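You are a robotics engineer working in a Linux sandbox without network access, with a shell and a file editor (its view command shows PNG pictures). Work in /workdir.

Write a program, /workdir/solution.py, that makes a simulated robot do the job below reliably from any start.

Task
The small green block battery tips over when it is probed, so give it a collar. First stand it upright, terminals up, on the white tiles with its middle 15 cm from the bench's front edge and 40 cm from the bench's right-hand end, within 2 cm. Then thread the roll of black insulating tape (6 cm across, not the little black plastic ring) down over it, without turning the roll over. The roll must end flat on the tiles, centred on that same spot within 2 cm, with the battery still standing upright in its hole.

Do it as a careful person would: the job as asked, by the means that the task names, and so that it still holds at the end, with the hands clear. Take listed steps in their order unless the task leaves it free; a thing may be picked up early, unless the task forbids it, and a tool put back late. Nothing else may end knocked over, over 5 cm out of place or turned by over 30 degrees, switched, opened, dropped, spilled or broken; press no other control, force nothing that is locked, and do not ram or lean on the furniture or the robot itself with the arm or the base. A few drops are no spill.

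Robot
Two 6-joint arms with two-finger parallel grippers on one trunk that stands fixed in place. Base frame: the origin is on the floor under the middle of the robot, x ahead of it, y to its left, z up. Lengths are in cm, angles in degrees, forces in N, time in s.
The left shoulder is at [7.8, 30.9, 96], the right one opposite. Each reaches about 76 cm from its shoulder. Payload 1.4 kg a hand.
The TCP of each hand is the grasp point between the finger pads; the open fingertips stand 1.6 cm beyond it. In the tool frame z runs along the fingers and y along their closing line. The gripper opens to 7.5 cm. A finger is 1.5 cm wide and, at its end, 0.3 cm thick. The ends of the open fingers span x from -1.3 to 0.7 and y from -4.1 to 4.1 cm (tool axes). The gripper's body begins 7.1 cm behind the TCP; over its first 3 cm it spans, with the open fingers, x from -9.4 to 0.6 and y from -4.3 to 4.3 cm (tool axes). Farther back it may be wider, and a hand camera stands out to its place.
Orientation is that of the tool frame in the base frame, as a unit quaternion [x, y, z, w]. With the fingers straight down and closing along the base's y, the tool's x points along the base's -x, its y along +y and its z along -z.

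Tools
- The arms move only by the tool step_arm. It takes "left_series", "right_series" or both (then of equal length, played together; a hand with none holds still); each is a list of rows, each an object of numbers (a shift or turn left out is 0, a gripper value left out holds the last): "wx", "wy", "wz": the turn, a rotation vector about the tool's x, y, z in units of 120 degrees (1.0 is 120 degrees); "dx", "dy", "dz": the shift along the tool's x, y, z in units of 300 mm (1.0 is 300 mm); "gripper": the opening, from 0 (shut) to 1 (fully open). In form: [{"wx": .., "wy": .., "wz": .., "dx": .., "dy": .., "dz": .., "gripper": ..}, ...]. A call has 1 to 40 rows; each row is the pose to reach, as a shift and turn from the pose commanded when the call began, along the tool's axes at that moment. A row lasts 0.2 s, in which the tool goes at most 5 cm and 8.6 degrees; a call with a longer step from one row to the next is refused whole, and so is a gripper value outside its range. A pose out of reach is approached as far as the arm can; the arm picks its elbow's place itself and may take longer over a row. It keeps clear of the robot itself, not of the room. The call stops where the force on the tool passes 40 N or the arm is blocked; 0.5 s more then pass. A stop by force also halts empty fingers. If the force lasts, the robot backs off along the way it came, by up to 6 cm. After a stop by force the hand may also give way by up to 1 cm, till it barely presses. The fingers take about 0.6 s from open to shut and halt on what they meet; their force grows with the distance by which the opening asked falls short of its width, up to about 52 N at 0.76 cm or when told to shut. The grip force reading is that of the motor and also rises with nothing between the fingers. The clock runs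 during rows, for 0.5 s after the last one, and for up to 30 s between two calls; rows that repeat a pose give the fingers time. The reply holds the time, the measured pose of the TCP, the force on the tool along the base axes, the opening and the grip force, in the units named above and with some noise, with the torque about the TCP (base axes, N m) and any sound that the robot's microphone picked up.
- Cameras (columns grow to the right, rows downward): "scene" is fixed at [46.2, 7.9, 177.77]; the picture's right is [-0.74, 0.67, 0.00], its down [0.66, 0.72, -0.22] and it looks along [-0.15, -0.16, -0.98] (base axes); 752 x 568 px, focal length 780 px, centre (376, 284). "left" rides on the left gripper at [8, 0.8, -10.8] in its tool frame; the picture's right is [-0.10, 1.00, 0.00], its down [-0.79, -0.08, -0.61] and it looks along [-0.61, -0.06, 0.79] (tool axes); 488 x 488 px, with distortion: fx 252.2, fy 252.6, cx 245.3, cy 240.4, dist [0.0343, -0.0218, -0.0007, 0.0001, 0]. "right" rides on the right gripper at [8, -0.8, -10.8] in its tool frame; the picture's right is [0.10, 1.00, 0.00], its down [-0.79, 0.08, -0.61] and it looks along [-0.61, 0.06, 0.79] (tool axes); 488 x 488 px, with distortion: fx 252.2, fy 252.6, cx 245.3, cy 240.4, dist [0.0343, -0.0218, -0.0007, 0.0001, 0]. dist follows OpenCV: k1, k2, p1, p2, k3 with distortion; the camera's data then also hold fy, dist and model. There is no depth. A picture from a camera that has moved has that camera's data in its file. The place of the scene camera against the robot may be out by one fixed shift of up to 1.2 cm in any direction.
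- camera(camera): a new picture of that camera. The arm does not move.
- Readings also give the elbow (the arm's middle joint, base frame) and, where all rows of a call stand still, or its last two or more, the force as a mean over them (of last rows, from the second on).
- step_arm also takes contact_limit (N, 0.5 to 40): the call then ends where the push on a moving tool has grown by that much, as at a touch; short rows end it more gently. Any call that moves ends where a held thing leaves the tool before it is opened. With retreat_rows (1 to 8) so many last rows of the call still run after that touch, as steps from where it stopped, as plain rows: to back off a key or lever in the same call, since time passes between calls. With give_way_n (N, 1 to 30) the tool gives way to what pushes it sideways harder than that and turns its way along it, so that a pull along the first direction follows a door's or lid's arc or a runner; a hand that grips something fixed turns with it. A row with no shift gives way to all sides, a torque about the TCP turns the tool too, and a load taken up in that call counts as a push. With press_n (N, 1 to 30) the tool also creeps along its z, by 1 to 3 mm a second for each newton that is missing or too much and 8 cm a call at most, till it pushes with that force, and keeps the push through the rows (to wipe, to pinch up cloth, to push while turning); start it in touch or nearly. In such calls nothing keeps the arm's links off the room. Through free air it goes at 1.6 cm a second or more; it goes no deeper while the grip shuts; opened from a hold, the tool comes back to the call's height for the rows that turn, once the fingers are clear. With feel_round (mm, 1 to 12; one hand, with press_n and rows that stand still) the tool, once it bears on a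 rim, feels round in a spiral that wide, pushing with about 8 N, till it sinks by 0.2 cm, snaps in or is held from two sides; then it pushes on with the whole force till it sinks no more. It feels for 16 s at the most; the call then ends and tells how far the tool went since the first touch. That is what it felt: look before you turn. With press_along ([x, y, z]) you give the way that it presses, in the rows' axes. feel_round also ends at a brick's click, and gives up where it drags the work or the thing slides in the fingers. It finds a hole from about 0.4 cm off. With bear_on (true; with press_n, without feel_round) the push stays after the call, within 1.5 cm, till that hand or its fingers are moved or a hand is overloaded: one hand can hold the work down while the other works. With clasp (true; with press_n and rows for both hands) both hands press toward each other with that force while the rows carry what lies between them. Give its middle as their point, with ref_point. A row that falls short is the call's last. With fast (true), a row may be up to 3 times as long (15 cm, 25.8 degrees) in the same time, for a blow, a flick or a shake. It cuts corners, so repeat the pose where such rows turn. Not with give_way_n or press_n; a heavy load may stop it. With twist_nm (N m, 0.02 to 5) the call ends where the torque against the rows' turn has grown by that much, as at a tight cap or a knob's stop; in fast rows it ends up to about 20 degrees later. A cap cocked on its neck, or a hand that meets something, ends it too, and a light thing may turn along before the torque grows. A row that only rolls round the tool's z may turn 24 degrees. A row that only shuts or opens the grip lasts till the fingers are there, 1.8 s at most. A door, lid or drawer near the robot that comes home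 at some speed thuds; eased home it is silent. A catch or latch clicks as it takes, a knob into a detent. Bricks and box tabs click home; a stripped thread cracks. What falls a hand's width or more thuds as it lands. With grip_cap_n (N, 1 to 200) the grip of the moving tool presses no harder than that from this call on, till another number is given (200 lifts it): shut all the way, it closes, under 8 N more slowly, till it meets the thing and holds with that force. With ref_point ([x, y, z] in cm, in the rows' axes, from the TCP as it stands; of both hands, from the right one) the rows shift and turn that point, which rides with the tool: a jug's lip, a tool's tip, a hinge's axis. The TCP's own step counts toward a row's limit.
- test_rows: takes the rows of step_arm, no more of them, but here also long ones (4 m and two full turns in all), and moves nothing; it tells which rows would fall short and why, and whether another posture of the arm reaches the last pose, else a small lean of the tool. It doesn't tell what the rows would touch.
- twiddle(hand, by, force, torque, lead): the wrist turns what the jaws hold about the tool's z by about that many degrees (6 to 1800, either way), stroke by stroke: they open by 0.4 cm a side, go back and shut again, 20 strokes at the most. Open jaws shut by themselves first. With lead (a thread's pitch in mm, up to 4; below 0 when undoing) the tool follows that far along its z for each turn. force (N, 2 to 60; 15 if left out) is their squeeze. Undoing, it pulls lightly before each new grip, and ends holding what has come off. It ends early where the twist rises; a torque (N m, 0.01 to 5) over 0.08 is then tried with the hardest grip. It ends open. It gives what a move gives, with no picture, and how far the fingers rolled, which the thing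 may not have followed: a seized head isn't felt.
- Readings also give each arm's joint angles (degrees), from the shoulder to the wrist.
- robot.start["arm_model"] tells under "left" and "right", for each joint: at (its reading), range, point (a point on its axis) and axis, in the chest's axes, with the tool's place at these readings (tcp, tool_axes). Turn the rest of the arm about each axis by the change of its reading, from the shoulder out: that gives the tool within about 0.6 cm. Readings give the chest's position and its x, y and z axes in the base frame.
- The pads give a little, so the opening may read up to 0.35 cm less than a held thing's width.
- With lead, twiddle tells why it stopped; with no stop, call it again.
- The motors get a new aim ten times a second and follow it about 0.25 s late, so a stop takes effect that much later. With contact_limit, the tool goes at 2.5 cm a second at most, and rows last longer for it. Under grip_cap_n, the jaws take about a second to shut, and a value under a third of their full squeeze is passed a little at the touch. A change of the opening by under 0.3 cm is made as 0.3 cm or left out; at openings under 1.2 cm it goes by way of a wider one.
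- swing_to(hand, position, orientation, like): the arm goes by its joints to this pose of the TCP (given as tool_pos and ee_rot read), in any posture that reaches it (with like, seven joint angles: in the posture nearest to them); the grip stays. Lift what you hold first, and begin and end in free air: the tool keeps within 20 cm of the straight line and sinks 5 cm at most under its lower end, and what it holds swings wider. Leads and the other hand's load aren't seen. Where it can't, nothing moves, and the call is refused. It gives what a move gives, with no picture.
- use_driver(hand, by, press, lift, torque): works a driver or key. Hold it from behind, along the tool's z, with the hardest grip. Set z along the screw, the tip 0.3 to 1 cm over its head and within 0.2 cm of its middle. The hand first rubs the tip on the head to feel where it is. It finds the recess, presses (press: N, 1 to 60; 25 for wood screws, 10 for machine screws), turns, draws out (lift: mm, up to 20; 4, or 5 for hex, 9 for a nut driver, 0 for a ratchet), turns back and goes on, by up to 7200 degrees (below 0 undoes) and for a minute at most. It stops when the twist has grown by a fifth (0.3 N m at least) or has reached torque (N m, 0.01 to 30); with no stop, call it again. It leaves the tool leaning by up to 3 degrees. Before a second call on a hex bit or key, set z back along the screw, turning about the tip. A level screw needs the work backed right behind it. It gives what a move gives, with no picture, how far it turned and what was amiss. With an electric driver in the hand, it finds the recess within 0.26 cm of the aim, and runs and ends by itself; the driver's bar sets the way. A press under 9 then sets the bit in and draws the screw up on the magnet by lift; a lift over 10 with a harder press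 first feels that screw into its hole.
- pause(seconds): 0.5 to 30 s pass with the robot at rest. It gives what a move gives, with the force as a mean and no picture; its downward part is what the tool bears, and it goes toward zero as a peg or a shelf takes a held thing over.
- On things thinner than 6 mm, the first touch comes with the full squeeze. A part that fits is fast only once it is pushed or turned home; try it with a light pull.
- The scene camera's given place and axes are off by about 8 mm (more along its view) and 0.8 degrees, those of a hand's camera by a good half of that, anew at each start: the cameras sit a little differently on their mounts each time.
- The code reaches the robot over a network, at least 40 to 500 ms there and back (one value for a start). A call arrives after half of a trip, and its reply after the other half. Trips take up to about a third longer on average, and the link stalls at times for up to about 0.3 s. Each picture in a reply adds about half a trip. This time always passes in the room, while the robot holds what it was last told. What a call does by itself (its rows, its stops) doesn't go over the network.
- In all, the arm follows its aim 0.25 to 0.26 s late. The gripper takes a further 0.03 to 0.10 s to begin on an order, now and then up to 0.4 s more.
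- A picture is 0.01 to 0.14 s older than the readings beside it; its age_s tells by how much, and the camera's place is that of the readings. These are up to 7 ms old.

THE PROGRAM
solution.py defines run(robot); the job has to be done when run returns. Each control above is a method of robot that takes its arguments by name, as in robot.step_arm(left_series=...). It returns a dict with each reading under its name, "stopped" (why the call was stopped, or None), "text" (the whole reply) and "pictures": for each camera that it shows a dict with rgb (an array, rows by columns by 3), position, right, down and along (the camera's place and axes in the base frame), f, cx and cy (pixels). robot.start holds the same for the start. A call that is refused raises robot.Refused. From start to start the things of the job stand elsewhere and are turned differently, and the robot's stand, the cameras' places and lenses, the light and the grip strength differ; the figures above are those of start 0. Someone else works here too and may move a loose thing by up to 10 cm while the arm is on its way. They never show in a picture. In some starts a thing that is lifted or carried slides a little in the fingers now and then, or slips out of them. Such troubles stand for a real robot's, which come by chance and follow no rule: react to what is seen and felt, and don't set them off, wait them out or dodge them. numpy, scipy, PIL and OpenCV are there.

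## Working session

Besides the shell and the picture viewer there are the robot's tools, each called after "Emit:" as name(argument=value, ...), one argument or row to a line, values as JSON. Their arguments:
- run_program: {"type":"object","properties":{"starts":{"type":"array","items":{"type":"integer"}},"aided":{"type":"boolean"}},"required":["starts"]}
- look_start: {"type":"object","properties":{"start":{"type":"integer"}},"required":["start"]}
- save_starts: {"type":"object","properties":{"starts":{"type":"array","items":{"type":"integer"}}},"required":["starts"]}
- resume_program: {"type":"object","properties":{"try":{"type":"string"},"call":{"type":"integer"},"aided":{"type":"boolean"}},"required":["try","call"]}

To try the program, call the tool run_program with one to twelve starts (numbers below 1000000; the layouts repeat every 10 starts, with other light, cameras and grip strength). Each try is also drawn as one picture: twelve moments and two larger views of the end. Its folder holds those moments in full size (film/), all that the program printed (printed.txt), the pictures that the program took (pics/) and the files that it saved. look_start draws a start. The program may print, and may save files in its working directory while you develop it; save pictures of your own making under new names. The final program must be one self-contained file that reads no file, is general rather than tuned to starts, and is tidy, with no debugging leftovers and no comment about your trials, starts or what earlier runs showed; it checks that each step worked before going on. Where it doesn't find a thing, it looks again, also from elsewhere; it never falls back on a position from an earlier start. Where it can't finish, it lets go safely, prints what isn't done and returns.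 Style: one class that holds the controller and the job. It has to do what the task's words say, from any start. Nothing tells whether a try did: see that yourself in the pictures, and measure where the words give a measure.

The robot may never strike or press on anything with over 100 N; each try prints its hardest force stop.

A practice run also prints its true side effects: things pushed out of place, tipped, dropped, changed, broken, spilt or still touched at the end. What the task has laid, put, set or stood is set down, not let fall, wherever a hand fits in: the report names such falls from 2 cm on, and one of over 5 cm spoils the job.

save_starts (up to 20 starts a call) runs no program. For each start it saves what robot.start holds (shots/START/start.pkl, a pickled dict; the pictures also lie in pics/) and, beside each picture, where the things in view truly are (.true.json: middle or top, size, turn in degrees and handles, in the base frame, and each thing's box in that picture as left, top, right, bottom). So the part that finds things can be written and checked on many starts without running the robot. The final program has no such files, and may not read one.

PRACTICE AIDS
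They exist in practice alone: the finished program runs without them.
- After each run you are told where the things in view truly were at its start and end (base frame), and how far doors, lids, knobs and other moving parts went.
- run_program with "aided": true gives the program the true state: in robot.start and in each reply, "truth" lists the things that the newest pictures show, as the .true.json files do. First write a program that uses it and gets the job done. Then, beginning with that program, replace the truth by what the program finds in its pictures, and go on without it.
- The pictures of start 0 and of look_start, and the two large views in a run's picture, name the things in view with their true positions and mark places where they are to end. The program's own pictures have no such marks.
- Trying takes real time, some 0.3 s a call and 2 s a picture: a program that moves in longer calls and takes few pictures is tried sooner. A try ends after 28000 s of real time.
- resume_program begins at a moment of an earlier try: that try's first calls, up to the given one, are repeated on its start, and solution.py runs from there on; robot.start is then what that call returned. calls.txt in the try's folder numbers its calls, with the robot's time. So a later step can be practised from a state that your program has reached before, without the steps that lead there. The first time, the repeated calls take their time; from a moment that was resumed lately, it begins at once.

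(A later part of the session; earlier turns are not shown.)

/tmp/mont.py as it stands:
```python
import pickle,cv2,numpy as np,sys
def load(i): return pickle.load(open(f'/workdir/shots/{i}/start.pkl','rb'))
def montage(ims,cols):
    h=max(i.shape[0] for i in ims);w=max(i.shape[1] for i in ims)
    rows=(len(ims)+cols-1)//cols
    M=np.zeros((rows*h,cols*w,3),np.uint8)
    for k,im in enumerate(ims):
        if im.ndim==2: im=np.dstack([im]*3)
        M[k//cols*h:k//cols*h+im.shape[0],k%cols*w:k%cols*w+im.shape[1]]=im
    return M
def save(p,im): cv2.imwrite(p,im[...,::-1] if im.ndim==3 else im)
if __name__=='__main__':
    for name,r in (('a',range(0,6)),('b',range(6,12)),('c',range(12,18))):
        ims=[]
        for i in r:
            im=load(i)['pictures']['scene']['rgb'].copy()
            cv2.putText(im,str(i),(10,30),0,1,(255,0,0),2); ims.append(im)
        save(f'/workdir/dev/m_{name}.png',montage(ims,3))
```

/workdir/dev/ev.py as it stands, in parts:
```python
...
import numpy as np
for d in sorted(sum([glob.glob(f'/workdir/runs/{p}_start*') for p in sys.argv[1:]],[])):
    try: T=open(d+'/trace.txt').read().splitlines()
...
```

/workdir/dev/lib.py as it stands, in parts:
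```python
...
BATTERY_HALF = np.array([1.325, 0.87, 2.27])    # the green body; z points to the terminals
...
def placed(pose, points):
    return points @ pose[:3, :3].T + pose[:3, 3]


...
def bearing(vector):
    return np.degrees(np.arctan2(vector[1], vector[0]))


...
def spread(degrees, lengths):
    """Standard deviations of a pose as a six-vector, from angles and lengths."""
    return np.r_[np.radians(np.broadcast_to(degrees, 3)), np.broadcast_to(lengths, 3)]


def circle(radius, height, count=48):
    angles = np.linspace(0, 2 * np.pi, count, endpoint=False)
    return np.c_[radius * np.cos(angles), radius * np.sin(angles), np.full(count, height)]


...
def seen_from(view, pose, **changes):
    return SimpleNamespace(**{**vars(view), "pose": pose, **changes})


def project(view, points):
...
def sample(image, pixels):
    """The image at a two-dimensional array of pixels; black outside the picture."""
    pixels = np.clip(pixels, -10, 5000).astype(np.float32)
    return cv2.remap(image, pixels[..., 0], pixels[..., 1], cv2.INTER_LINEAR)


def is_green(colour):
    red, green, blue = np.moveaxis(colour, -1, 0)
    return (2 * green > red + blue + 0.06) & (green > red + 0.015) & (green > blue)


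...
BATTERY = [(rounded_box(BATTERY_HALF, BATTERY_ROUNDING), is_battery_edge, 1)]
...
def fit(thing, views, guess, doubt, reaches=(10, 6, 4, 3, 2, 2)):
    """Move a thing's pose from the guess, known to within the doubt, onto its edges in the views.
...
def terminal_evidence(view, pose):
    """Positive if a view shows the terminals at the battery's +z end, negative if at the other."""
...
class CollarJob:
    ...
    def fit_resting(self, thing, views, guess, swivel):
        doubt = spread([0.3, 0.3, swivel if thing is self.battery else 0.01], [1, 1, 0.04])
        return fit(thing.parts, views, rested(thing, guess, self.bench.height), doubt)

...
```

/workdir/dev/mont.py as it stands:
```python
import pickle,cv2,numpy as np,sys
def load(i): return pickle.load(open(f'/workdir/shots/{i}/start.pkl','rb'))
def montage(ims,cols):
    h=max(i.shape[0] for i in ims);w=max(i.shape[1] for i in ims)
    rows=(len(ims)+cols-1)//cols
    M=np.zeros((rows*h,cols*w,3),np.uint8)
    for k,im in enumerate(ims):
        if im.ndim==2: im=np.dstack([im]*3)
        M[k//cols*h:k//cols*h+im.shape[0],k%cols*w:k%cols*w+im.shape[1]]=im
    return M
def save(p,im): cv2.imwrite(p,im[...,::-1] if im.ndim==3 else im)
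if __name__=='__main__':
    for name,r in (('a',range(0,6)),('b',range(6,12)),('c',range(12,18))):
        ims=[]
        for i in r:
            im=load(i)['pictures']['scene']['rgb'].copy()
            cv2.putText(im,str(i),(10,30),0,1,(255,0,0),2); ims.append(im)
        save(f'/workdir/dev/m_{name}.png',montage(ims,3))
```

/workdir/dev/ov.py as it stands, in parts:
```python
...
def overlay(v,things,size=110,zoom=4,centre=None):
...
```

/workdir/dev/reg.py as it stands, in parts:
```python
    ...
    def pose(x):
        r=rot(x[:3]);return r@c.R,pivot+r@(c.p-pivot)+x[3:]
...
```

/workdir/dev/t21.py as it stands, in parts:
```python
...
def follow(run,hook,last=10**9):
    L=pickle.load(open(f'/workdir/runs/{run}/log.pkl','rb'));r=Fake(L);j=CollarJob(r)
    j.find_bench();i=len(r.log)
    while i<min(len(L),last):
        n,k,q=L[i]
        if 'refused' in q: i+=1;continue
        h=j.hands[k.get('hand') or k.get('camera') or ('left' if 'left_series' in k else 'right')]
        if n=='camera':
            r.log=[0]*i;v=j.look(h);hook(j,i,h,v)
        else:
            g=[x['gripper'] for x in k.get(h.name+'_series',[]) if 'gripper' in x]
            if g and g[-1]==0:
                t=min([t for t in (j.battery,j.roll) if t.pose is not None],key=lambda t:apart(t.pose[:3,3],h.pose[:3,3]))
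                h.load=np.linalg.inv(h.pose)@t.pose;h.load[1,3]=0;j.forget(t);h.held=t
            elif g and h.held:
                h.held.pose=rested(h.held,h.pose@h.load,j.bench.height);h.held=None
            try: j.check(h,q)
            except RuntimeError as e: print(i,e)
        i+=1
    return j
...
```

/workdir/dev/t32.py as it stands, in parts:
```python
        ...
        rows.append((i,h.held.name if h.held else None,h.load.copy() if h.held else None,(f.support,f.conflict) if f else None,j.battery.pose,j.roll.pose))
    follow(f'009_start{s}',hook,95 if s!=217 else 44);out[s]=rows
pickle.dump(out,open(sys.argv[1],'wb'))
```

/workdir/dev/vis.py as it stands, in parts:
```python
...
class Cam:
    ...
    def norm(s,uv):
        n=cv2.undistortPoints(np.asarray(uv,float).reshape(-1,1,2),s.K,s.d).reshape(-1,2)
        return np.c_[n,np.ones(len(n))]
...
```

```bash
cd /workdir/runs; grep -v settle 010_start301/trace.txt | sed -n 4,52p | cut -c1-150; echo; grep -v settle 010_start304/trace.txt | sed -n 5,75p | cut -c1-150; cd ../dev; cat > ends.py <<'EOF'
# crops of the last hand picture of each try round the spot
import sys,glob,json
from mont import *
from PIL import Image
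ims=[]
for d in sorted(sum([glob.glob(f'/workdir/runs/{p}_start*') for p in sys.argv[1:]],[])):
    f=sorted(x for x in glob.glob(d+'/pics/*.png') if 'scene' not in x)[-1]
    im=np.array(Image.open(f).convert('RGB'))[0:300,94:394].copy();cv2.putText(im,d.split('start')[-1],(5,25),0,.8,(255,0,255),2);ims.append(im)
save('m_a.png',montage(ims,6))
EOF
python3 ends.py 010
```

```text
[15] look l n2 d0.03/0.0 B [-6.44 26.79  2.28] t0 y101 R [6.91 8.83 0.94] t0 y-0
[18] look l n2 d0.06/0.1 B held [-6.45 26.72  3.73] t0.3 in[-0.13 -0.02  0.97] R [6.98 8.73 0.94] t0 y-0
[18] pick left battery h11 l28 gap 2.58
[19] carry miss [-0.19  0.03  0.92]
[27] look l n3 d0.27/0.6 B [0.01 7.52 0.87] t90 y89 R [6.82 8.88 0.95] t0 y-0
[29] look l n3 d0.17/0.2 B [0.09 7.53 0.87] t90 y90 R [6.88 8.88 0.94] t0 y-0
[29] pick left battery h-1 l20 gap 7.45
[31] look l n2 d0.17/0.5 B [0.14 7.52 0.87] t90 y89 R [6.93 8.87 0.94] t0 y-0
[31] pick left battery h-0 l44 gap 7.45
[33] look l n3 d0.15/0.4 B [0.06 7.53 0.87] t90 y89 R [6.87 8.88 0.95] t0 y-0
[33] pick left battery h-1 l20 gap 7.45
[35] look l n2 d0.10/0.3 B [0.12 7.51 0.87] t90 y89 R [6.94 8.87 0.93] t0 y-0
[38] look l n1 d0.07/0.2 B [0.08 7.55 0.83] t90 y90 R [6.79 8.89 0.9 ] t0 y-0
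[38] pick left battery h-1 l44 gap 5.15
[42] look l n2 d0.04/0.1 B [0.17 7.51 0.87] t90 y89 R [6.97 8.85 0.92] t0 y-0
[44] look l n3 d0.13/0.2 B [0.15 7.52 0.86] t90 y89 R [6.93 8.85 0.92] t0 y-0
[47] look l n3 d0.16/0.3 B [0.05 7.53 0.87] t90 y89 R [6.89 8.9  0.95] t0 y-0
[52] look l n3 d0.12/0.2 B [0.12 7.52 0.87] t90 y89 R [6.91 8.92 0.95] t0 y-0
[55] look l n3 d0.04/0.1 B held [-0.06  7.66  1.88] t92.7 in[ 0.83 -0.02  1.21] R [6.91 8.92 0.95] t0 y-0
[55] pick left battery h-1 l20 gap 2.58
[57] carry miss [-0.02 -0.07  1.07]
[58] look l n3 d0.38/0.6 B held [-8.81  3.34  1.99] t88.9 in[ 0.83 -0.02  1.13] R [6.91 8.92 0.95] t0 y-0
[60] look l n3 d0.02/0.1 B held [-9.03  3.71  1.64] t89.4 in[ 0.82 -0.02  1.16] R [6.91 8.92 0.95] t0 y-0
[62] look l n3 d0.07/0.1 B held [-9.19  3.78  0.82] t89.8 in[ 0.83 -0.02  1.15] R [6.91 8.92 0.95] t0 y-0
[66] look l n3 d0.09/0.1 B [-9.14  3.84  0.87] t90 y-30 R [6.91 8.92 0.95] t0 y-0
[68] look l n4 d0.25/0.3 B [-9.11  3.84  0.86] t90 y-30 R [6.83 8.88 0.95] t0 y-0
[71] look l n4 d0.14/0.1 B [-9.09  3.83  0.85] t90 y-30 R [6.83 8.88 0.95] t0 y-0
[73] look l n3 d0.04/0.1 B [-9.07  3.82  0.85] t90 y-30 R [6.83 8.88 0.95] t0 y-0
[76] look l n4 d0.08/0.1 B held [-9.29  3.35  2.03] t90.0 in[0.01 0.15 1.24] R [6.83 8.86 0.95] t0 y-0
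[76] pick left battery h-30 l20 gap 4.79
[77] carry miss [-0.02  0.03  1.45]
[78] look l n3 d0.20/0.1 B held [-8.89  9.57  2.38] t90.2 in[-0.01  0.17  1.29] R [6.84 8.89 0.96] t0 y-0
[81] look l n2 d0.01/0.1 B held [-9.04  9.74  1.67] t90.1 in[0.03 0.13 1.22] R [6.87 8.91 0.97] t0 y-0
[83] look l n2 d0.07/0.1 B held [-9.02  9.78  0.88] t90.2 in[0.04 0.13 1.22] R [6.84 8.89 0.96] t0 y-0
[87] look l n4 d0.11/0.1 B [-9.06  9.84  0.87] t90 y-75 R [6.85 8.89 0.95] t0 y-0
[90] look r n4 d0.28/1.1 B [-8.97  9.89  0.84] t90 y-75 R [6.83 8.93 0.94] t0 y-0
[93] look r n3 d0.30/0.4 B [-9.01  9.9   0.87] t90 y-75 R [6.7  8.87 0.95] t0 y-0
[95] look r n1 d0.06/0.1 B [-9.08  9.95  0.88] t90 y-74 R [6.72 8.95 0.95] t0 y-0
[98] look r n1 d0.11/0.1 B held [-9.24  9.94  2.15] t89.7 in[-0.25  0.02  1.64] R [6.72 8.95 0.95] t0 y-0
[98] pick right battery h15 l44 gap 2.58
[99] carry miss [-0.27 -0.2   0.94]
[100] look r n4 d0.15/0.9 B held [-9.16  3.52  3.22] t2.0 in[-0.27  0.02  1.67] R [6.72 8.95 0.95] t0 y-0
[102] look r n4 d0.03/0.0 B held [-8.94  3.6   2.71] t0.9 in[-0.27  0.02  1.67] R [6.72 8.95 0.95] t0 y-0
[104] look r n4 d0.04/0.0 B held [-8.96  3.61  2.21] t0.4 in[-0.26  0.02  1.67] R [6.72 8.95 0.95] t0 y-0
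[108] look r n4 d0.19/0.2 B [-8.96  3.59  2.27] t0 y-150 R [6.86 8.9  0.95] t0 y-0
[110] look r n5 d0.33/0.5 B [-8.96  3.6   2.26] t0 y-150 R [6.85 8.91 0.95] t0 y-0
[113] look r n5 d0.29/0.3 B [-8.95  3.61  2.25] t0 y-151 R [6.82 8.89 0.95] t0 y-0
[115] look r n4 d0.07/0.0 B [-8.93  3.62  2.26] t0 y-150 R [6.82 8.89 0.95] t0 y-0
[118] look r n4 d0.12/0.1 B held [-9.    3.5   3.56] t0.3 in[-0.09  0.02  0.98] R [6.82 8.89 0.95] t0 y-0

[19] look l n2 d0.14/0.3 B held [-2.84 24.83  3.78] t0.7 in[0.37 0.02 1.04] R [-7.98  3.67  0.98] t0 y-0
[19] pick left battery h-54 l44 gap 1.68
[20] carry miss [-0.09  0.09  1.33]
[28] look l n3 d0.67/0.8 B [-4.13  2.59  1.3 ] t90 y17 R [-7.98  3.67  0.98] t0 y-0
[31] look r n4 d0.05/0.6 B [-4.12  2.57  1.32] t90 y86 R [-7.98  3.67  0.98] t0 y-0
[34] look r n3 d0.22/0.1 B None R [-8.17  4.98  0.98] t0 y-0
[34] pick right roll of tape h-30 l20 gap 7.52
[38] look r n4 d0.11/0.2 B [-6.65 -2.41  1.32] t90 y-165 R [-8.16  4.98  0.97] t0 y-0
[41] look l n1 d0.03/0.1 B [-7.28 -2.63  1.25] t90 y-44 R [-8.16  4.98  0.97] t0 y-0
[44] look l n2 d0.11/0.3 B [-6.8  -2.49  1.32] t90 y20 R [-8.16  4.98  0.95] t0 y-0
[46] look l n1 d0.01/0.0 B [-6.6  -2.59  1.31] t90 y18 R [-8.15  4.95  0.95] t0 y0
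[50] look l n1 d0.02/0.1 B held [-6.1  -2.23  2.24] t91.6 in[0.04 0.15 0.99] R [-8.16  4.92  1.08] t0 y0
[50] pick left battery h-61 l36 gap 4.84
[51] carry miss [  2.33 -13.74   4.06]
[55] look l n3 d0.09/0.2 B [-6.58 -0.65  1.3 ] t90 y46 R [-8.15  4.98  0.97] t0 y0
[58] look r n4 d0.24/0.3 B [-6.56 -0.66  1.3 ] t90 y48 R [-8.16  4.98  0.98] t0 y0
[61] look r n3 d0.24/0.1 B [-6.54 -0.71  1.33] t90 y48 R [-8.18  4.98  1.03] t0 y-0
[63] look r n1 d0.04/0.0 B [-6.54 -0.71  1.33] t90 y48 R [-8.19  5.02  1.06] t0 y-0
[66] look r n3 d0.11/0.2 B held [-5.3  -1.57  1.66] t90.7 in[-0.81 -0.02  2.2 ] R [-8.17  4.98  1.03] t0 y-0
[67] look r n3 d0.02/0.0 B held [-5.22 -1.69  1.6 ] t90.5 in[-0.9  -0.05  2.33] R [-8.16  4.98  1.01] t0 y-0
[71] look r n4 d0.07/0.1 B [-6.05 -0.01  1.29] t90 y-85 R [-8.15  4.97  0.97] t0 y0
[71] pick right battery h-49 l36 gap 7.48
[74] look l n4 d0.47/0.5 B [-6.06  0.    1.29] t90 y31 R [-8.16  4.98  0.95] t0 y0
[77] look l n3 d0.39/0.5 B [-6.   -0.08  1.29] t90 y48 R [-8.16  4.98  1.  ] t0 y0
[82] look l n2 d0.07/0.1 B [-6.   -0.08  1.29] t90 y48 R [-8.17  4.99  1.03] t0 y0
[88] look l n2 d0.03/0.1 B held [-5.9   0.32  2.6 ] t90.0 in[0.03 0.   0.95] R [-8.17  4.99  1.05] t0 y0
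[88] pick left battery h-50 l36 gap 4.76
[89] carry miss [-0.13  0.05  1.12]
[90] look l n3 d0.41/2.2 B held [-9.1  15.14  2.27] t90.3 in[0.48 0.17 1.28] R [-8.15  5.    1.  ] t0 y0
[91] look l n3 d0.00/0.0 B held [-9.1  15.14  2.28] t90.3 in[0.48 0.18 1.27] R [-8.15  5.    1.01] t0 y0
[93] look l n3 d0.02/0.1 B held [-8.97 15.12  1.32] t89.9 in[0.49 0.17 1.29] R [-8.14  5.    1.  ] t0 y0
[97] look l n3 d0.11/0.1 B [-8.95 15.07  1.3 ] t90 y-142 R [-8.1   5.    0.95] t0 y-0
[99] look l n3 d0.16/0.7 B [-8.93 14.93  1.28] t90 y124 R [-8.18  4.94  0.92] t0 y-0
[99] pick left battery h-45 l44 gap 7.48
[101] look l n4 d0.13/0.5 B [-8.96 15.04  1.3 ] t90 y145 R [-8.15  5.01  0.94] t0 y0
[104] look l n3 d0.08/0.1 B [-8.95 15.06  1.29] t90 y-150 R [-8.15  5.    0.95] t0 y0
[106] look l n3 d0.04/0.1 B [-8.95 15.07  1.31] t90 y-65 R [-8.13  5.01  0.96] t0 y0
[109] look l n3 d0.07/0.1 B held [-8.77 14.96  2.44] t90.5 in[-0.    0.14  0.7 ] R [-8.14  5.    0.97] t0 y0
[109] pick left battery h45 l20 gap 4.8
[111] carry miss [-0.16  0.09  1.06]
[112] look l n2 d0.10/0.6 B held [-9.2  15.23  2.3 ] t90.3 in[0.01 0.13 0.69] R [-8.14  5.    0.97] t0 y0
[113] look l n2 d0.00/0.0 B held [-9.19 15.24  2.3 ] t90.3 in[0.01 0.13 0.7 ] R [-8.14  5.    0.97] t0 y0
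[115] look l n1 d0.01/0.1 B held [-9.08 15.22  1.13] t90.3 in[0.04 0.13 0.66] R [-8.14  5.    0.97] t0 y0
[119] look l n3 d0.25/0.2 B [-9.05 15.17  1.3 ] t90 y-92 R [-8.18  5.01  0.94] t0 y0
[121] look l n3 d0.08/0.5 B [-8.98 15.17  1.31] t90 y-174 R [-8.13  4.99  0.95] t0 y0
[124] look l n2 d0.09/0.1 B [-9.03 15.15  1.32] t90 y92 R [-8.22  4.96  0.91] t0 y0
[126] look l n1 d0.01/0.1 B [-9.11 15.11  1.32] t90 y74 R [-8.26  4.92  0.9 ] t0 y0
[129] look l n2 d0.07/0.1 B held [-9.12 15.25  2.56] t89.9 in[-0.4  -0.01  1.32] R [-8.15  4.95  0.94] t0 y0
[129] pick left battery h15 l44 gap 1.68
[130] carry miss [-0.04  0.12  0.99]
[131] look l n2 d0.14/0.1 B held [-9.02 14.98  3.14] t1.3 in[-0.22  0.    1.6 ] R [-8.18  4.98  0.93] t0 y0
[132] look l n2 d0.00/0.0 B held [-9.02 14.97  3.1 ] t1.4 in[-0.24 -0.    1.64] R [-8.18  4.98  0.93] t0 y0
[134] look l n2 d0.06/0.1 B held [-8.92 15.03  2.29] t0.5 in[-0.25 -0.01  1.67] R [-8.18  4.98  0.93] t0 y0
[138] look l n4 d0.05/0.1 B [-8.93 14.93  2.27] t0 y-106 R [-8.17  4.99  0.95] t0 y0
[141] look r n4 d0.34/0.3 B [-8.92 14.92  2.26] t0 y-106 R [-8.17  4.99  0.95] t0 y0
[144] look r n5 d0.25/0.4 B [-8.91 14.94  2.26] t0 y-106 R [-8.17  4.99  0.95] t0 y0
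[146] look r n2 d0.00/0.1 B [-8.92 14.95  2.29] t0 y-105 R [-8.15  5.01  0.99] t0 y0
[149] look r n2 d0.04/0.0 B held [-8.95 14.71  3.53] t0.8 in[-0.23  0.    0.8 ] R [-8.14  4.99  1.01] t0 y0
[149] pick right battery h74 l28 gap 1.68
[151] carry miss [-0.14  0.07  1.11]
[152] look r n3 d0.23/0.4 B held [-0.27  0.12  3.36] t0.4 in[-0.09  0.01  0.96] R [-8.18  4.97  0.97] t0 y0
[154] look r n3 d0.04/0.1 B held [0.29 0.06 2.89] t0.6 in[-0.11  0.02  1.01] R [-8.18  4.99  0.97] t0 y0
[156] look r n3 d0.03/0.0 B held [0.07 0.01 2.23] t0.1 in[-0.12  0.02  1.08] R [-8.18  4.99  0.96] t0 y0
[160] look r n3 d0.11/0.0 B [ 0.06 -0.02  2.25] t0 y-120 R [-8.18  5.    0.96] t0 y0
[162] look r n5 d0.28/0.5 B [ 0.07 -0.02  2.25] t0 y-120 R [-8.14  5.02  0.93] t0 y0
[165] look r n3 d0.27/0.3 B [0.03 0.02 2.27] t0 y-120 R [-8.12  5.05  0.91] t0 y0
[167] look r n3 d0.07/0.1 B [0.03 0.02 2.27] t0 y-120 R [-8.11  5.07  0.92] t0 y0
[170] look r n2 d0.07/0.0 B [0.03 0.03 2.27] t0 y-120 R held [-8.23  5.    2.14] t0.3 in[-0.05 -0.01  1.11]
[170] pick right roll of tape h30 l28 gap 5.92
[171] carry miss [-0.14 -0.02 -0.07]
[172] look r n2 d0.13/0.1 B [0.11 0.02 2.27] t0 y-120 R held [-0.14  0.08  6.83] t0.3 in[-0.02 -0.01  1.08]
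```

View /workdir/dev/m_a.png

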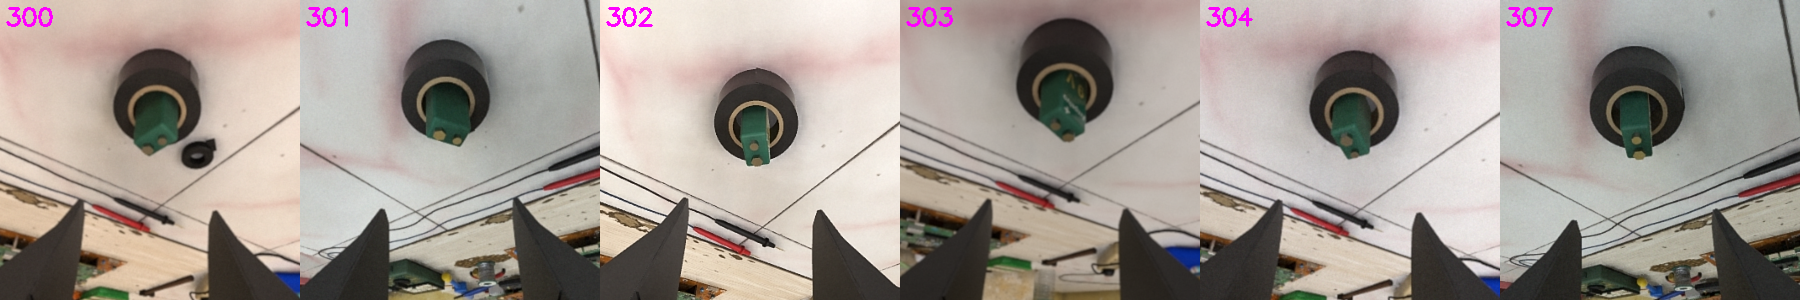

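```bash
cd /workdir/dev; cat > tr.py <<'EOF'
import pickle,sys
L=pickle.load(open(f'/workdir/runs/{sys.argv[1]}/log.pkl','rb'))
for i in range(int(sys.argv[2]),min(int(sys.argv[3]),len(L))):
    n,k,q=L[i];h=k.get('hand') or k.get('camera') or ('left' if 'left_series' in k else 'right')
    T=[(t['name'][:5],t.get('centre'),t.get('turn'),t.get('size')) for t in q.get('truth',[]) if t['name'] in('green block battery','insulating tape')]
    print(i,n[:5],h[0],len(k.get(h+'_series',[])),q.get(h+'_tool_pos'),q.get(h+'_finger_gap'),q.get(h+'_contact_force'),T if q.get('pictures') else '',[l for l in q.get('text','').split('\n') if 'sound' in l.lower() or 'thud' in l])
EOF
python3 tr.py 010_start304 26 72 | cut -c1-230; python3 - <<'EOF'
import pickle
L=pickle.load(open('/workdir/runs/010_start304/log.pkl','rb'));print([t for t in L[27][2]['truth'] if 'batt' in t['name']])
EOF
```

```text
26 step_ l 2 [54.76, -8.96, 90.97] 7.52 [4.2, -3.5, 0.2]  []
27 camer l 0 None None None [('green', [50.5, -6.6, 80.9], None, [2.6, 1.8, 4.8]), ('insul', [46.6, -4.1, 80.5], None, [6.2, 6.2, 1.9])] []
28 swing l 0 [28.04, 35.98, 100.22] 7.52 [1.0, 0.1, 0.9]  []
29 swing r 0 [46.5, -5.12, 91.1] 7.52 [-8.9, -4.9, -2.7]  []
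30 camer r 0 None None None [('green', [50.5, -6.6, 80.9], None, [2.6, 1.8, 4.8]), ('insul', [46.6, -4.1, 80.5], None, [6.2, 6.2, 1.9])] []
31 step_ r 2 [46.54, -5.2, 91.12] 7.52 [-4.3, -2.8, -0.9]  []
32 step_ r 14 [46.81, -5.45, 84.46] 7.52 [-0.4, -0.1, 2.1]  []
33 camer r 0 None None None [('green', [48.0, -11.6, 80.9], None, [2.6, 1.8, 4.8]), ('insul', [46.6, -4.1, 80.5], None, [6.2, 6.2, 1.9])] []
34 step_ r 4 [46.81, -5.47, 84.45] 7.52 [-1.4, 0.3, 1.8]  []
35 step_ r 15 [46.94, -5.65, 90.92] 7.52 [-1.2, 0.3, -1.4]  []
36 step_ r 2 [46.95, -5.65, 90.93] 7.52 [0.3, 0.6, -2.1]  []
37 camer r 0 None None None [('green', [48.0, -11.6, 80.9], None, [2.6, 1.8, 4.8]), ('insul', [46.6, -4.1, 80.5], None, [6.2, 6.2, 1.9])] []
38 swing r 0 [27.89, -35.77, 100.07] 7.52 [-0.4, 2.2, 0.6]  []
39 swing l 0 [48.13, -11.62, 91.65] 7.52 [-11.4, 9.2, -3.0]  []
40 camer l 0 None None None [('green', [48.0, -11.6, 80.9], None, [2.6, 1.8, 4.8]), ('insul', [46.6, -4.1, 80.5], None, [6.2, 6.2, 1.9])] []
41 step_ l 2 [48.74, -11.08, 91.8] 7.12 [-0.5, 0.8, -0.1]  []
42 step_ l 20 [47.94, -11.39, 85.58] 7.12 [-0.8, 1.7, 0.9]  []
43 camer l 0 None None None [('green', [48.0, -11.6, 80.9], None, [2.6, 1.8, 4.8]), ('insul', [46.6, -4.1, 80.5], None, [6.2, 6.2, 1.9])] []
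44 step_ l 11 [48.58, -11.09, 82.21] 7.12 [-1.7, 1.3, 0.8]  []
45 camer l 0 None None None [('green', [48.0, -11.6, 80.9], None, [2.6, 1.8, 4.8]), ('insul', [46.6, -4.1, 80.5], None, [6.2, 6.2, 1.9])] []
46 step_ l 7 [48.74, -11.31, 82.11] 7.12 [-5.5, 4.6, -0.1]  []
47 step_ l 2 [48.75, -11.29, 82.12] 4.84 [-3.2, 2.8, 1.1]  []
48 step_ l 11 [48.59, -11.18, 83.08] 4.84 [1.1, -1.3, -1.7]  []
49 camer l 0 None None None [('green', [48.4, -11.2, 81.8], None, [2.6, 1.8, 4.8]), ('insul', [46.6, -4.1, 80.5], None, [6.2, 6.2, 1.9])] []
50 step_ l 40 [47.91, -8.65, 86.21] 0.28 [1.5, 0.1, 0.8]  []
51 step_ l 4 [47.91, -8.66, 86.23] 2.32 [-0.3, 0.4, 0.4]  []
52 step_ l 11 [47.98, -8.67, 91.36] 2.32 [0.0, 0.4, -2.5]  []
53 step_ l 2 [48.0, -8.7, 91.48] 7.48 [0.4, 1.4, -1.5]  []
54 camer l 0 None None None [('green', [48.0, -9.8, 80.9], None, [2.6, 1.8, 4.8]), ('insul', [46.6, -4.1, 80.5], None, [6.2, 6.2, 1.9])] []
55 swing l 0 [28.13, 36.13, 100.21] 7.48 [3.5, 0.0, 0.8]  []
56 swing r 0 [48.28, -8.68, 91.17] 7.52 [-8.9, -7.3, -2.3]  []
57 camer r 0 None None None [('green', [48.0, -9.8, 80.9], None, [2.6, 1.8, 4.8]), ('insul', [46.6, -4.1, 80.5], None, [6.2, 6.2, 1.9])] []
58 step_ r 2 [48.46, -8.67, 91.21] 7.12 [0.9, 0.9, 0.0]  []
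59 step_ r 13 [48.8, -9.28, 85.11] 7.12 [-0.5, 0.4, 1.9]  []
60 camer r 0 None None None [('green', [48.0, -9.8, 80.9], None, [2.6, 1.8, 4.8]), ('insul', [46.6, -4.1, 80.5], None, [6.2, 6.2, 1.9])] []
61 step_ r 10 [48.62, -9.03, 81.89] 7.12 [0.1, -0.4, 1.6]  []
62 camer r 0 None None None [('green', [48.0, -9.8, 80.9], None, [2.6, 1.8, 4.8]), ('insul', [46.6, -4.1, 80.5], None, [6.2, 6.2, 1.9])] []
63 step_ r 2 [48.58, -9.01, 81.62] 4.8 [0.0, -2.6, 0.6]  []
64 step_ r 10 [48.45, -8.99, 82.78] 4.8 [0.0, -1.0, -2.9]  []
65 camer r 0 None None None [('green', [48.4, -9.3, 82.0], None, [2.6, 1.8, 4.8]), ('insul', [46.6, -4.1, 80.5], None, [6.2, 6.2, 1.9])] []
66 camer r 0 None None None [('green', [48.4, -9.3, 82.1], None, [2.6, 1.8, 4.8]), ('insul', [46.6, -4.1, 80.5], None, [6.2, 6.2, 1.9])] []
67 step_ r 4 [48.65, -8.85, 83.31] 7.2 [0.6, -0.1, -1.9]  []
68 step_ r 13 [48.66, -8.9, 91.13] 7.2 [0.5, 0.2, -2.0]  []
69 step_ r 2 [48.66, -8.9, 91.16] 7.48 [0.2, -0.3, -1.8]  []
70 camer r 0 None None None [('green', [48.5, -9.2, 80.9], None, [2.6, 1.8, 4.8]), ('insul', [46.6, -4.1, 80.5], None, [6.2, 6.2, 1.9])] []
71 swing r 0 [27.98, -35.65, 100.05] 7.48 [5.7, 0.5, 2.4]  []
[{'name': 'green block battery', 'centre': [50.5, -6.6, 80.9], 'size': [2.6, 1.8, 4.8], 'yaw': 128.0, 'tilt': 90, 'foot_top_z': [79.6, 82.2]}]
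```

```bash
cd /workdir/dev; cat > strip.py <<'EOF'
# strip.py RUN calls... : the pictures of these calls
import pickle,sys
from mont import *
L=pickle.load(open(f'/workdir/runs/{sys.argv[1]}/log.pkl','rb'));ims=[]
for i in map(int,sys.argv[2:]):
    im=list(L[i][2]['pictures'].values())[0]['rgb'][0:330,79:409].copy();cv2.putText(im,str(i),(5,25),0,.8,(255,0,255),2);ims.append(im)
save('m_a.png',montage(ims,5))
EOF
python3 strip.py 010_start304 27 30 33 37 45 49 54 62 65 70
```

```text
(no output)
```

View /workdir/dev/m_a.png

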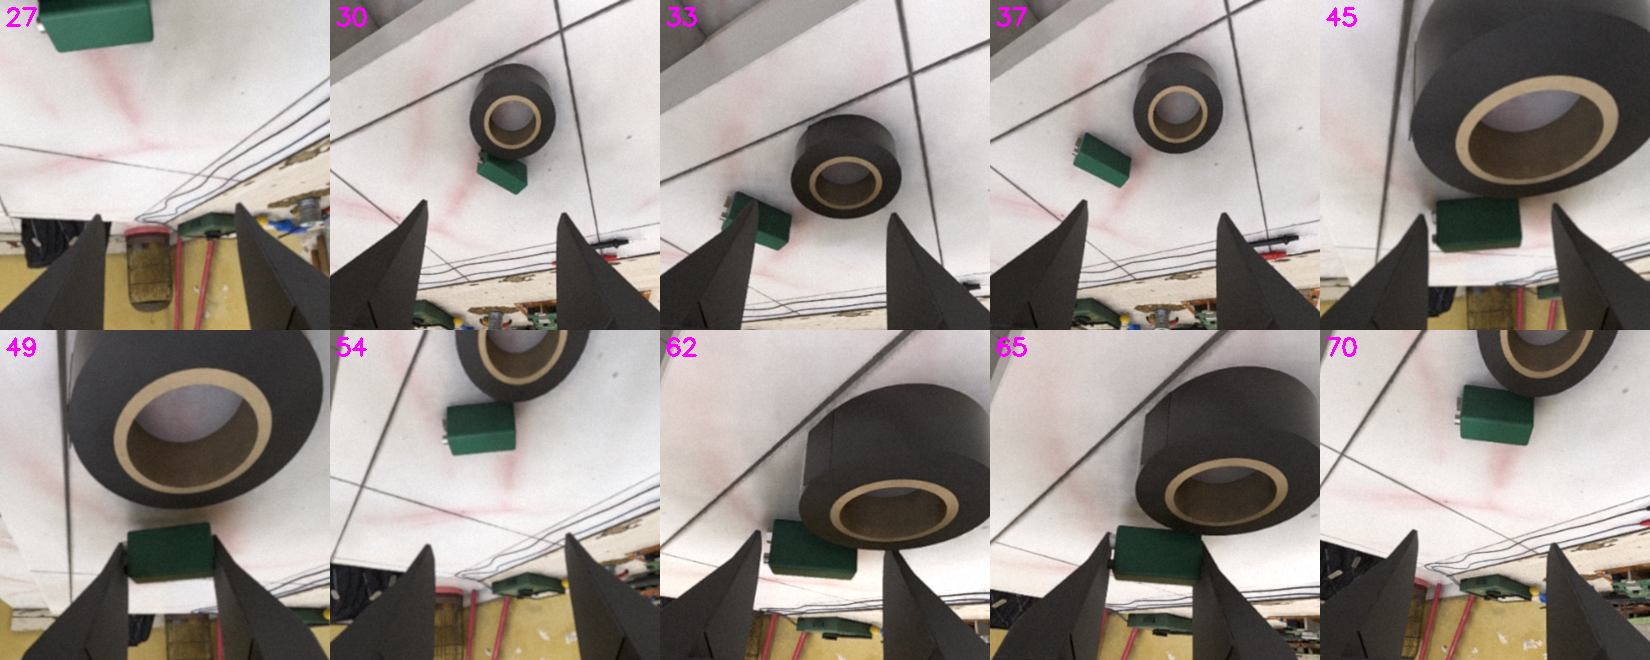

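```bash
cd /workdir/dev; cat > t35.py <<'EOF'
# collect views of a resting battery with the true terminal side
from t21 import *
import glob
def zdir(t):
    return t
S=[]
for run in sys.argv[1:]:
    L=pickle.load(open(f'/workdir/runs/{run}/log.pkl','rb'))
    def hook(j,i,h,v):
        T=[t for t in L[i][2].get('truth',[]) if 'batt' in t['name']]
        if T and j.battery.pose is not None and abs(j.battery.pose[2,2])<.5:
            S.append((run,i,seen_from(v,v.pose,hand=None),j.battery.pose.copy(),T[0]))
    try: follow(run,hook)
    except Exception as e: print(run,repr(e))
pickle.dump(S,open('lying.pkl','wb'))
ims=[]
for run,i,v,P,T in S:
    if run.endswith('301'):
        e=terminal_evidence(v,P);im=overlay(v,[([],P)],100,3)
        cv2.putText(im,f"{i} e{e*1000:.1f} z{bearing(P[:3,2]):.0f} y{T['yaw']:.0f}",(5,20),0,.55,(255,0,255),2);ims.append(im)
save('m_a.png',montage(ims[:18],6));print(len(S))
EOF
python3 t35.py 010_start300 010_start301 010_start302 010_start303 010_start304 010_start307
```

```text
24 the battery has slipped out of the fingers
22 the battery has slipped out of the fingers
22 the battery has slipped out of the fingers
22 the battery has slipped out of the fingers
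23 the battery has slipped out of the fingers
50 the battery has slipped out of the fingers
23 the battery has slipped out of the fingers
62
```

View /workdir/dev/m_a.png

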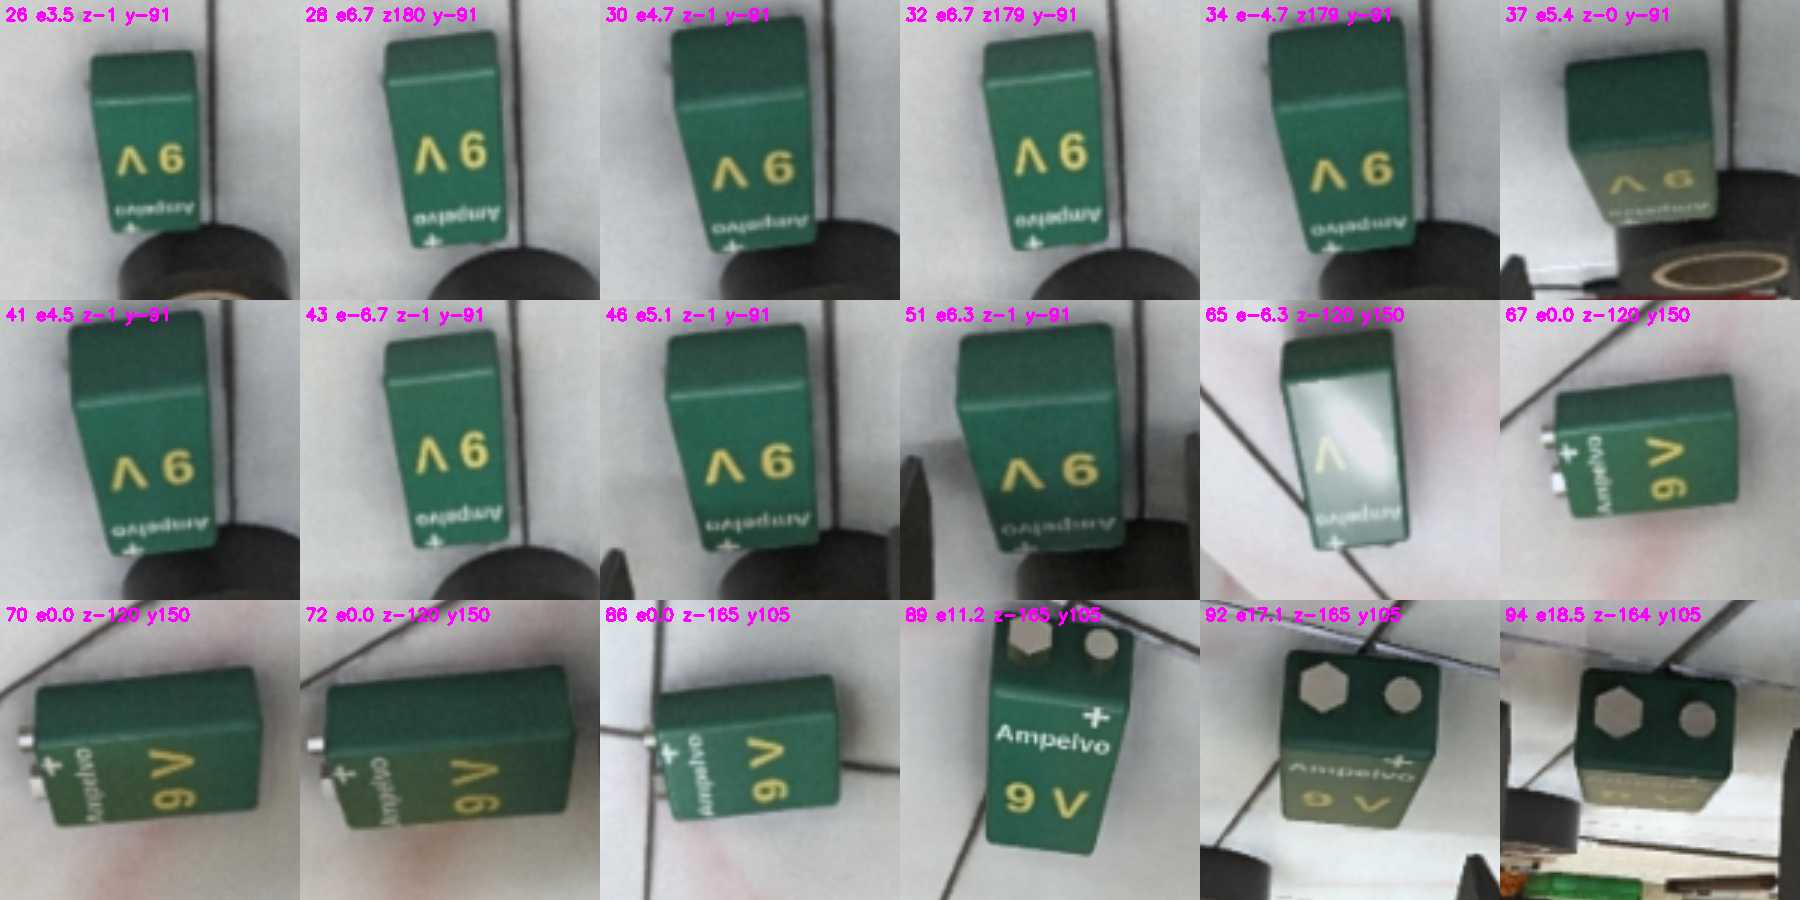

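```bash
cd /workdir/dev; cat > t36.py <<'EOF'
from t21 import *
if not os.path.exists('upright.pkl'):
    U=[]
    for s in range(210,220):
        def hook(j,i,h,v):
            if j.battery.pose is not None and j.fit_resting(j.battery,[v],j.battery.pose,3).support>.7: U.append((str(s),i,seen_from(v,v.pose,hand=None),j.battery.pose.copy(),None))
        follow(f'009_start{s}',hook,95 if s!=217 else 44)
    pickle.dump(U,open('upright.pkl','wb'))
def ev(view,pose):
    towards = (view.pose[:3, 3] - pose[:3, 3]) @ pose[:3, :3]
    end, distance = np.sign(towards[2]), np.linalg.norm(towards)
    facing = (abs(towards[2])-BATTERY_HALF[2]) / distance
    studs = np.vstack([circle(0.15, BATTERY_HALF[2] + .1, 6) + [x, 0, 0] for x in (-0.64, 0.64)])
    face = np.array([[x, y, BATTERY_HALF[2]] for x in (-1.05, -0.1, 0.1, 1.05) for y in (-0.55, 0, 0.55)])
    c = sample(view.image, project(view, placed(pose, np.array([studs, face]) * [1, 1, end])))
    g=(c[...,1]-c[...,0])/(c[...,1]+c[...,0]+1e-3)
    return end,facing,distance,np.median(g[0]),np.percentile(g[1],75),is_green(c[1]).mean()
R=[]
for f in ('lying.pkl','upright.pkl'):
    for run,i,v,P,T in pickle.load(open(f,'rb')):
        if fit(BATTERY,[v],P,spread(.1,.01),(2,)).support<.65: continue
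        e=ev(v,P)
        if e[1]>.15: R.append((e[3]/max(e[4],.02),run[-3:],i,e,v,P,f[0]))
R.sort(key=lambda r:r[0])
print(len(R),np.array([r[0] for r in R]))
k=np.searchsorted([r[0] for r in R],.65);ims=[]
for r,run,i,e,v,P,f in R[max(k-16,0):k+8]:
    im=overlay(v,[([],P)],110,2);cv2.putText(im,f"{r:.2f} f{e[1]:.2f} g{e[4]:.2f} d{e[2]:.0f}",(2,15),0,.5,(255,0,255),2);ims.append(im)
save('m_a.png',montage(ims,8))
EOF
python3 t36.py
```

```text
118 [-3.65 -1.84 -1.28 -1.19 -0.86 -0.83 -0.79 -0.67 -0.65 -0.65 -0.61 -0.6  -0.55 -0.54 -0.52 -0.45 -0.42 -0.41 -0.35 -0.34 -0.29 -0.24 -0.23 -0.21 -0.18 -0.18 -0.18 -0.18 -0.17 -0.16 -0.16 -0.16 -0.13
 -0.13 -0.12 -0.11 -0.11 -0.11 -0.1  -0.1  -0.1  -0.09 -0.09 -0.08 -0.08 -0.08 -0.08 -0.07 -0.07 -0.07 -0.07 -0.06 -0.06 -0.06 -0.06 -0.06 -0.05 -0.05 -0.05 -0.05 -0.04 -0.04 -0.04 -0.04 -0.04 -0.03
 -0.03 -0.03 -0.03 -0.03 -0.02 -0.02 -0.02 -0.01 -0.01 -0.01 -0.    0.    0.    0.01  0.01  0.01  0.01  0.02  0.02  0.02  0.02  0.03  0.03  0.03  0.04  0.05  0.05  0.06  0.06  0.07  0.1   0.11  0.13
  0.14  0.19  0.22  0.23  0.36  0.43  0.87  0.88  0.9   0.94  0.94  0.95  0.95  0.95  0.95  0.96  0.96  0.97  0.99]
```

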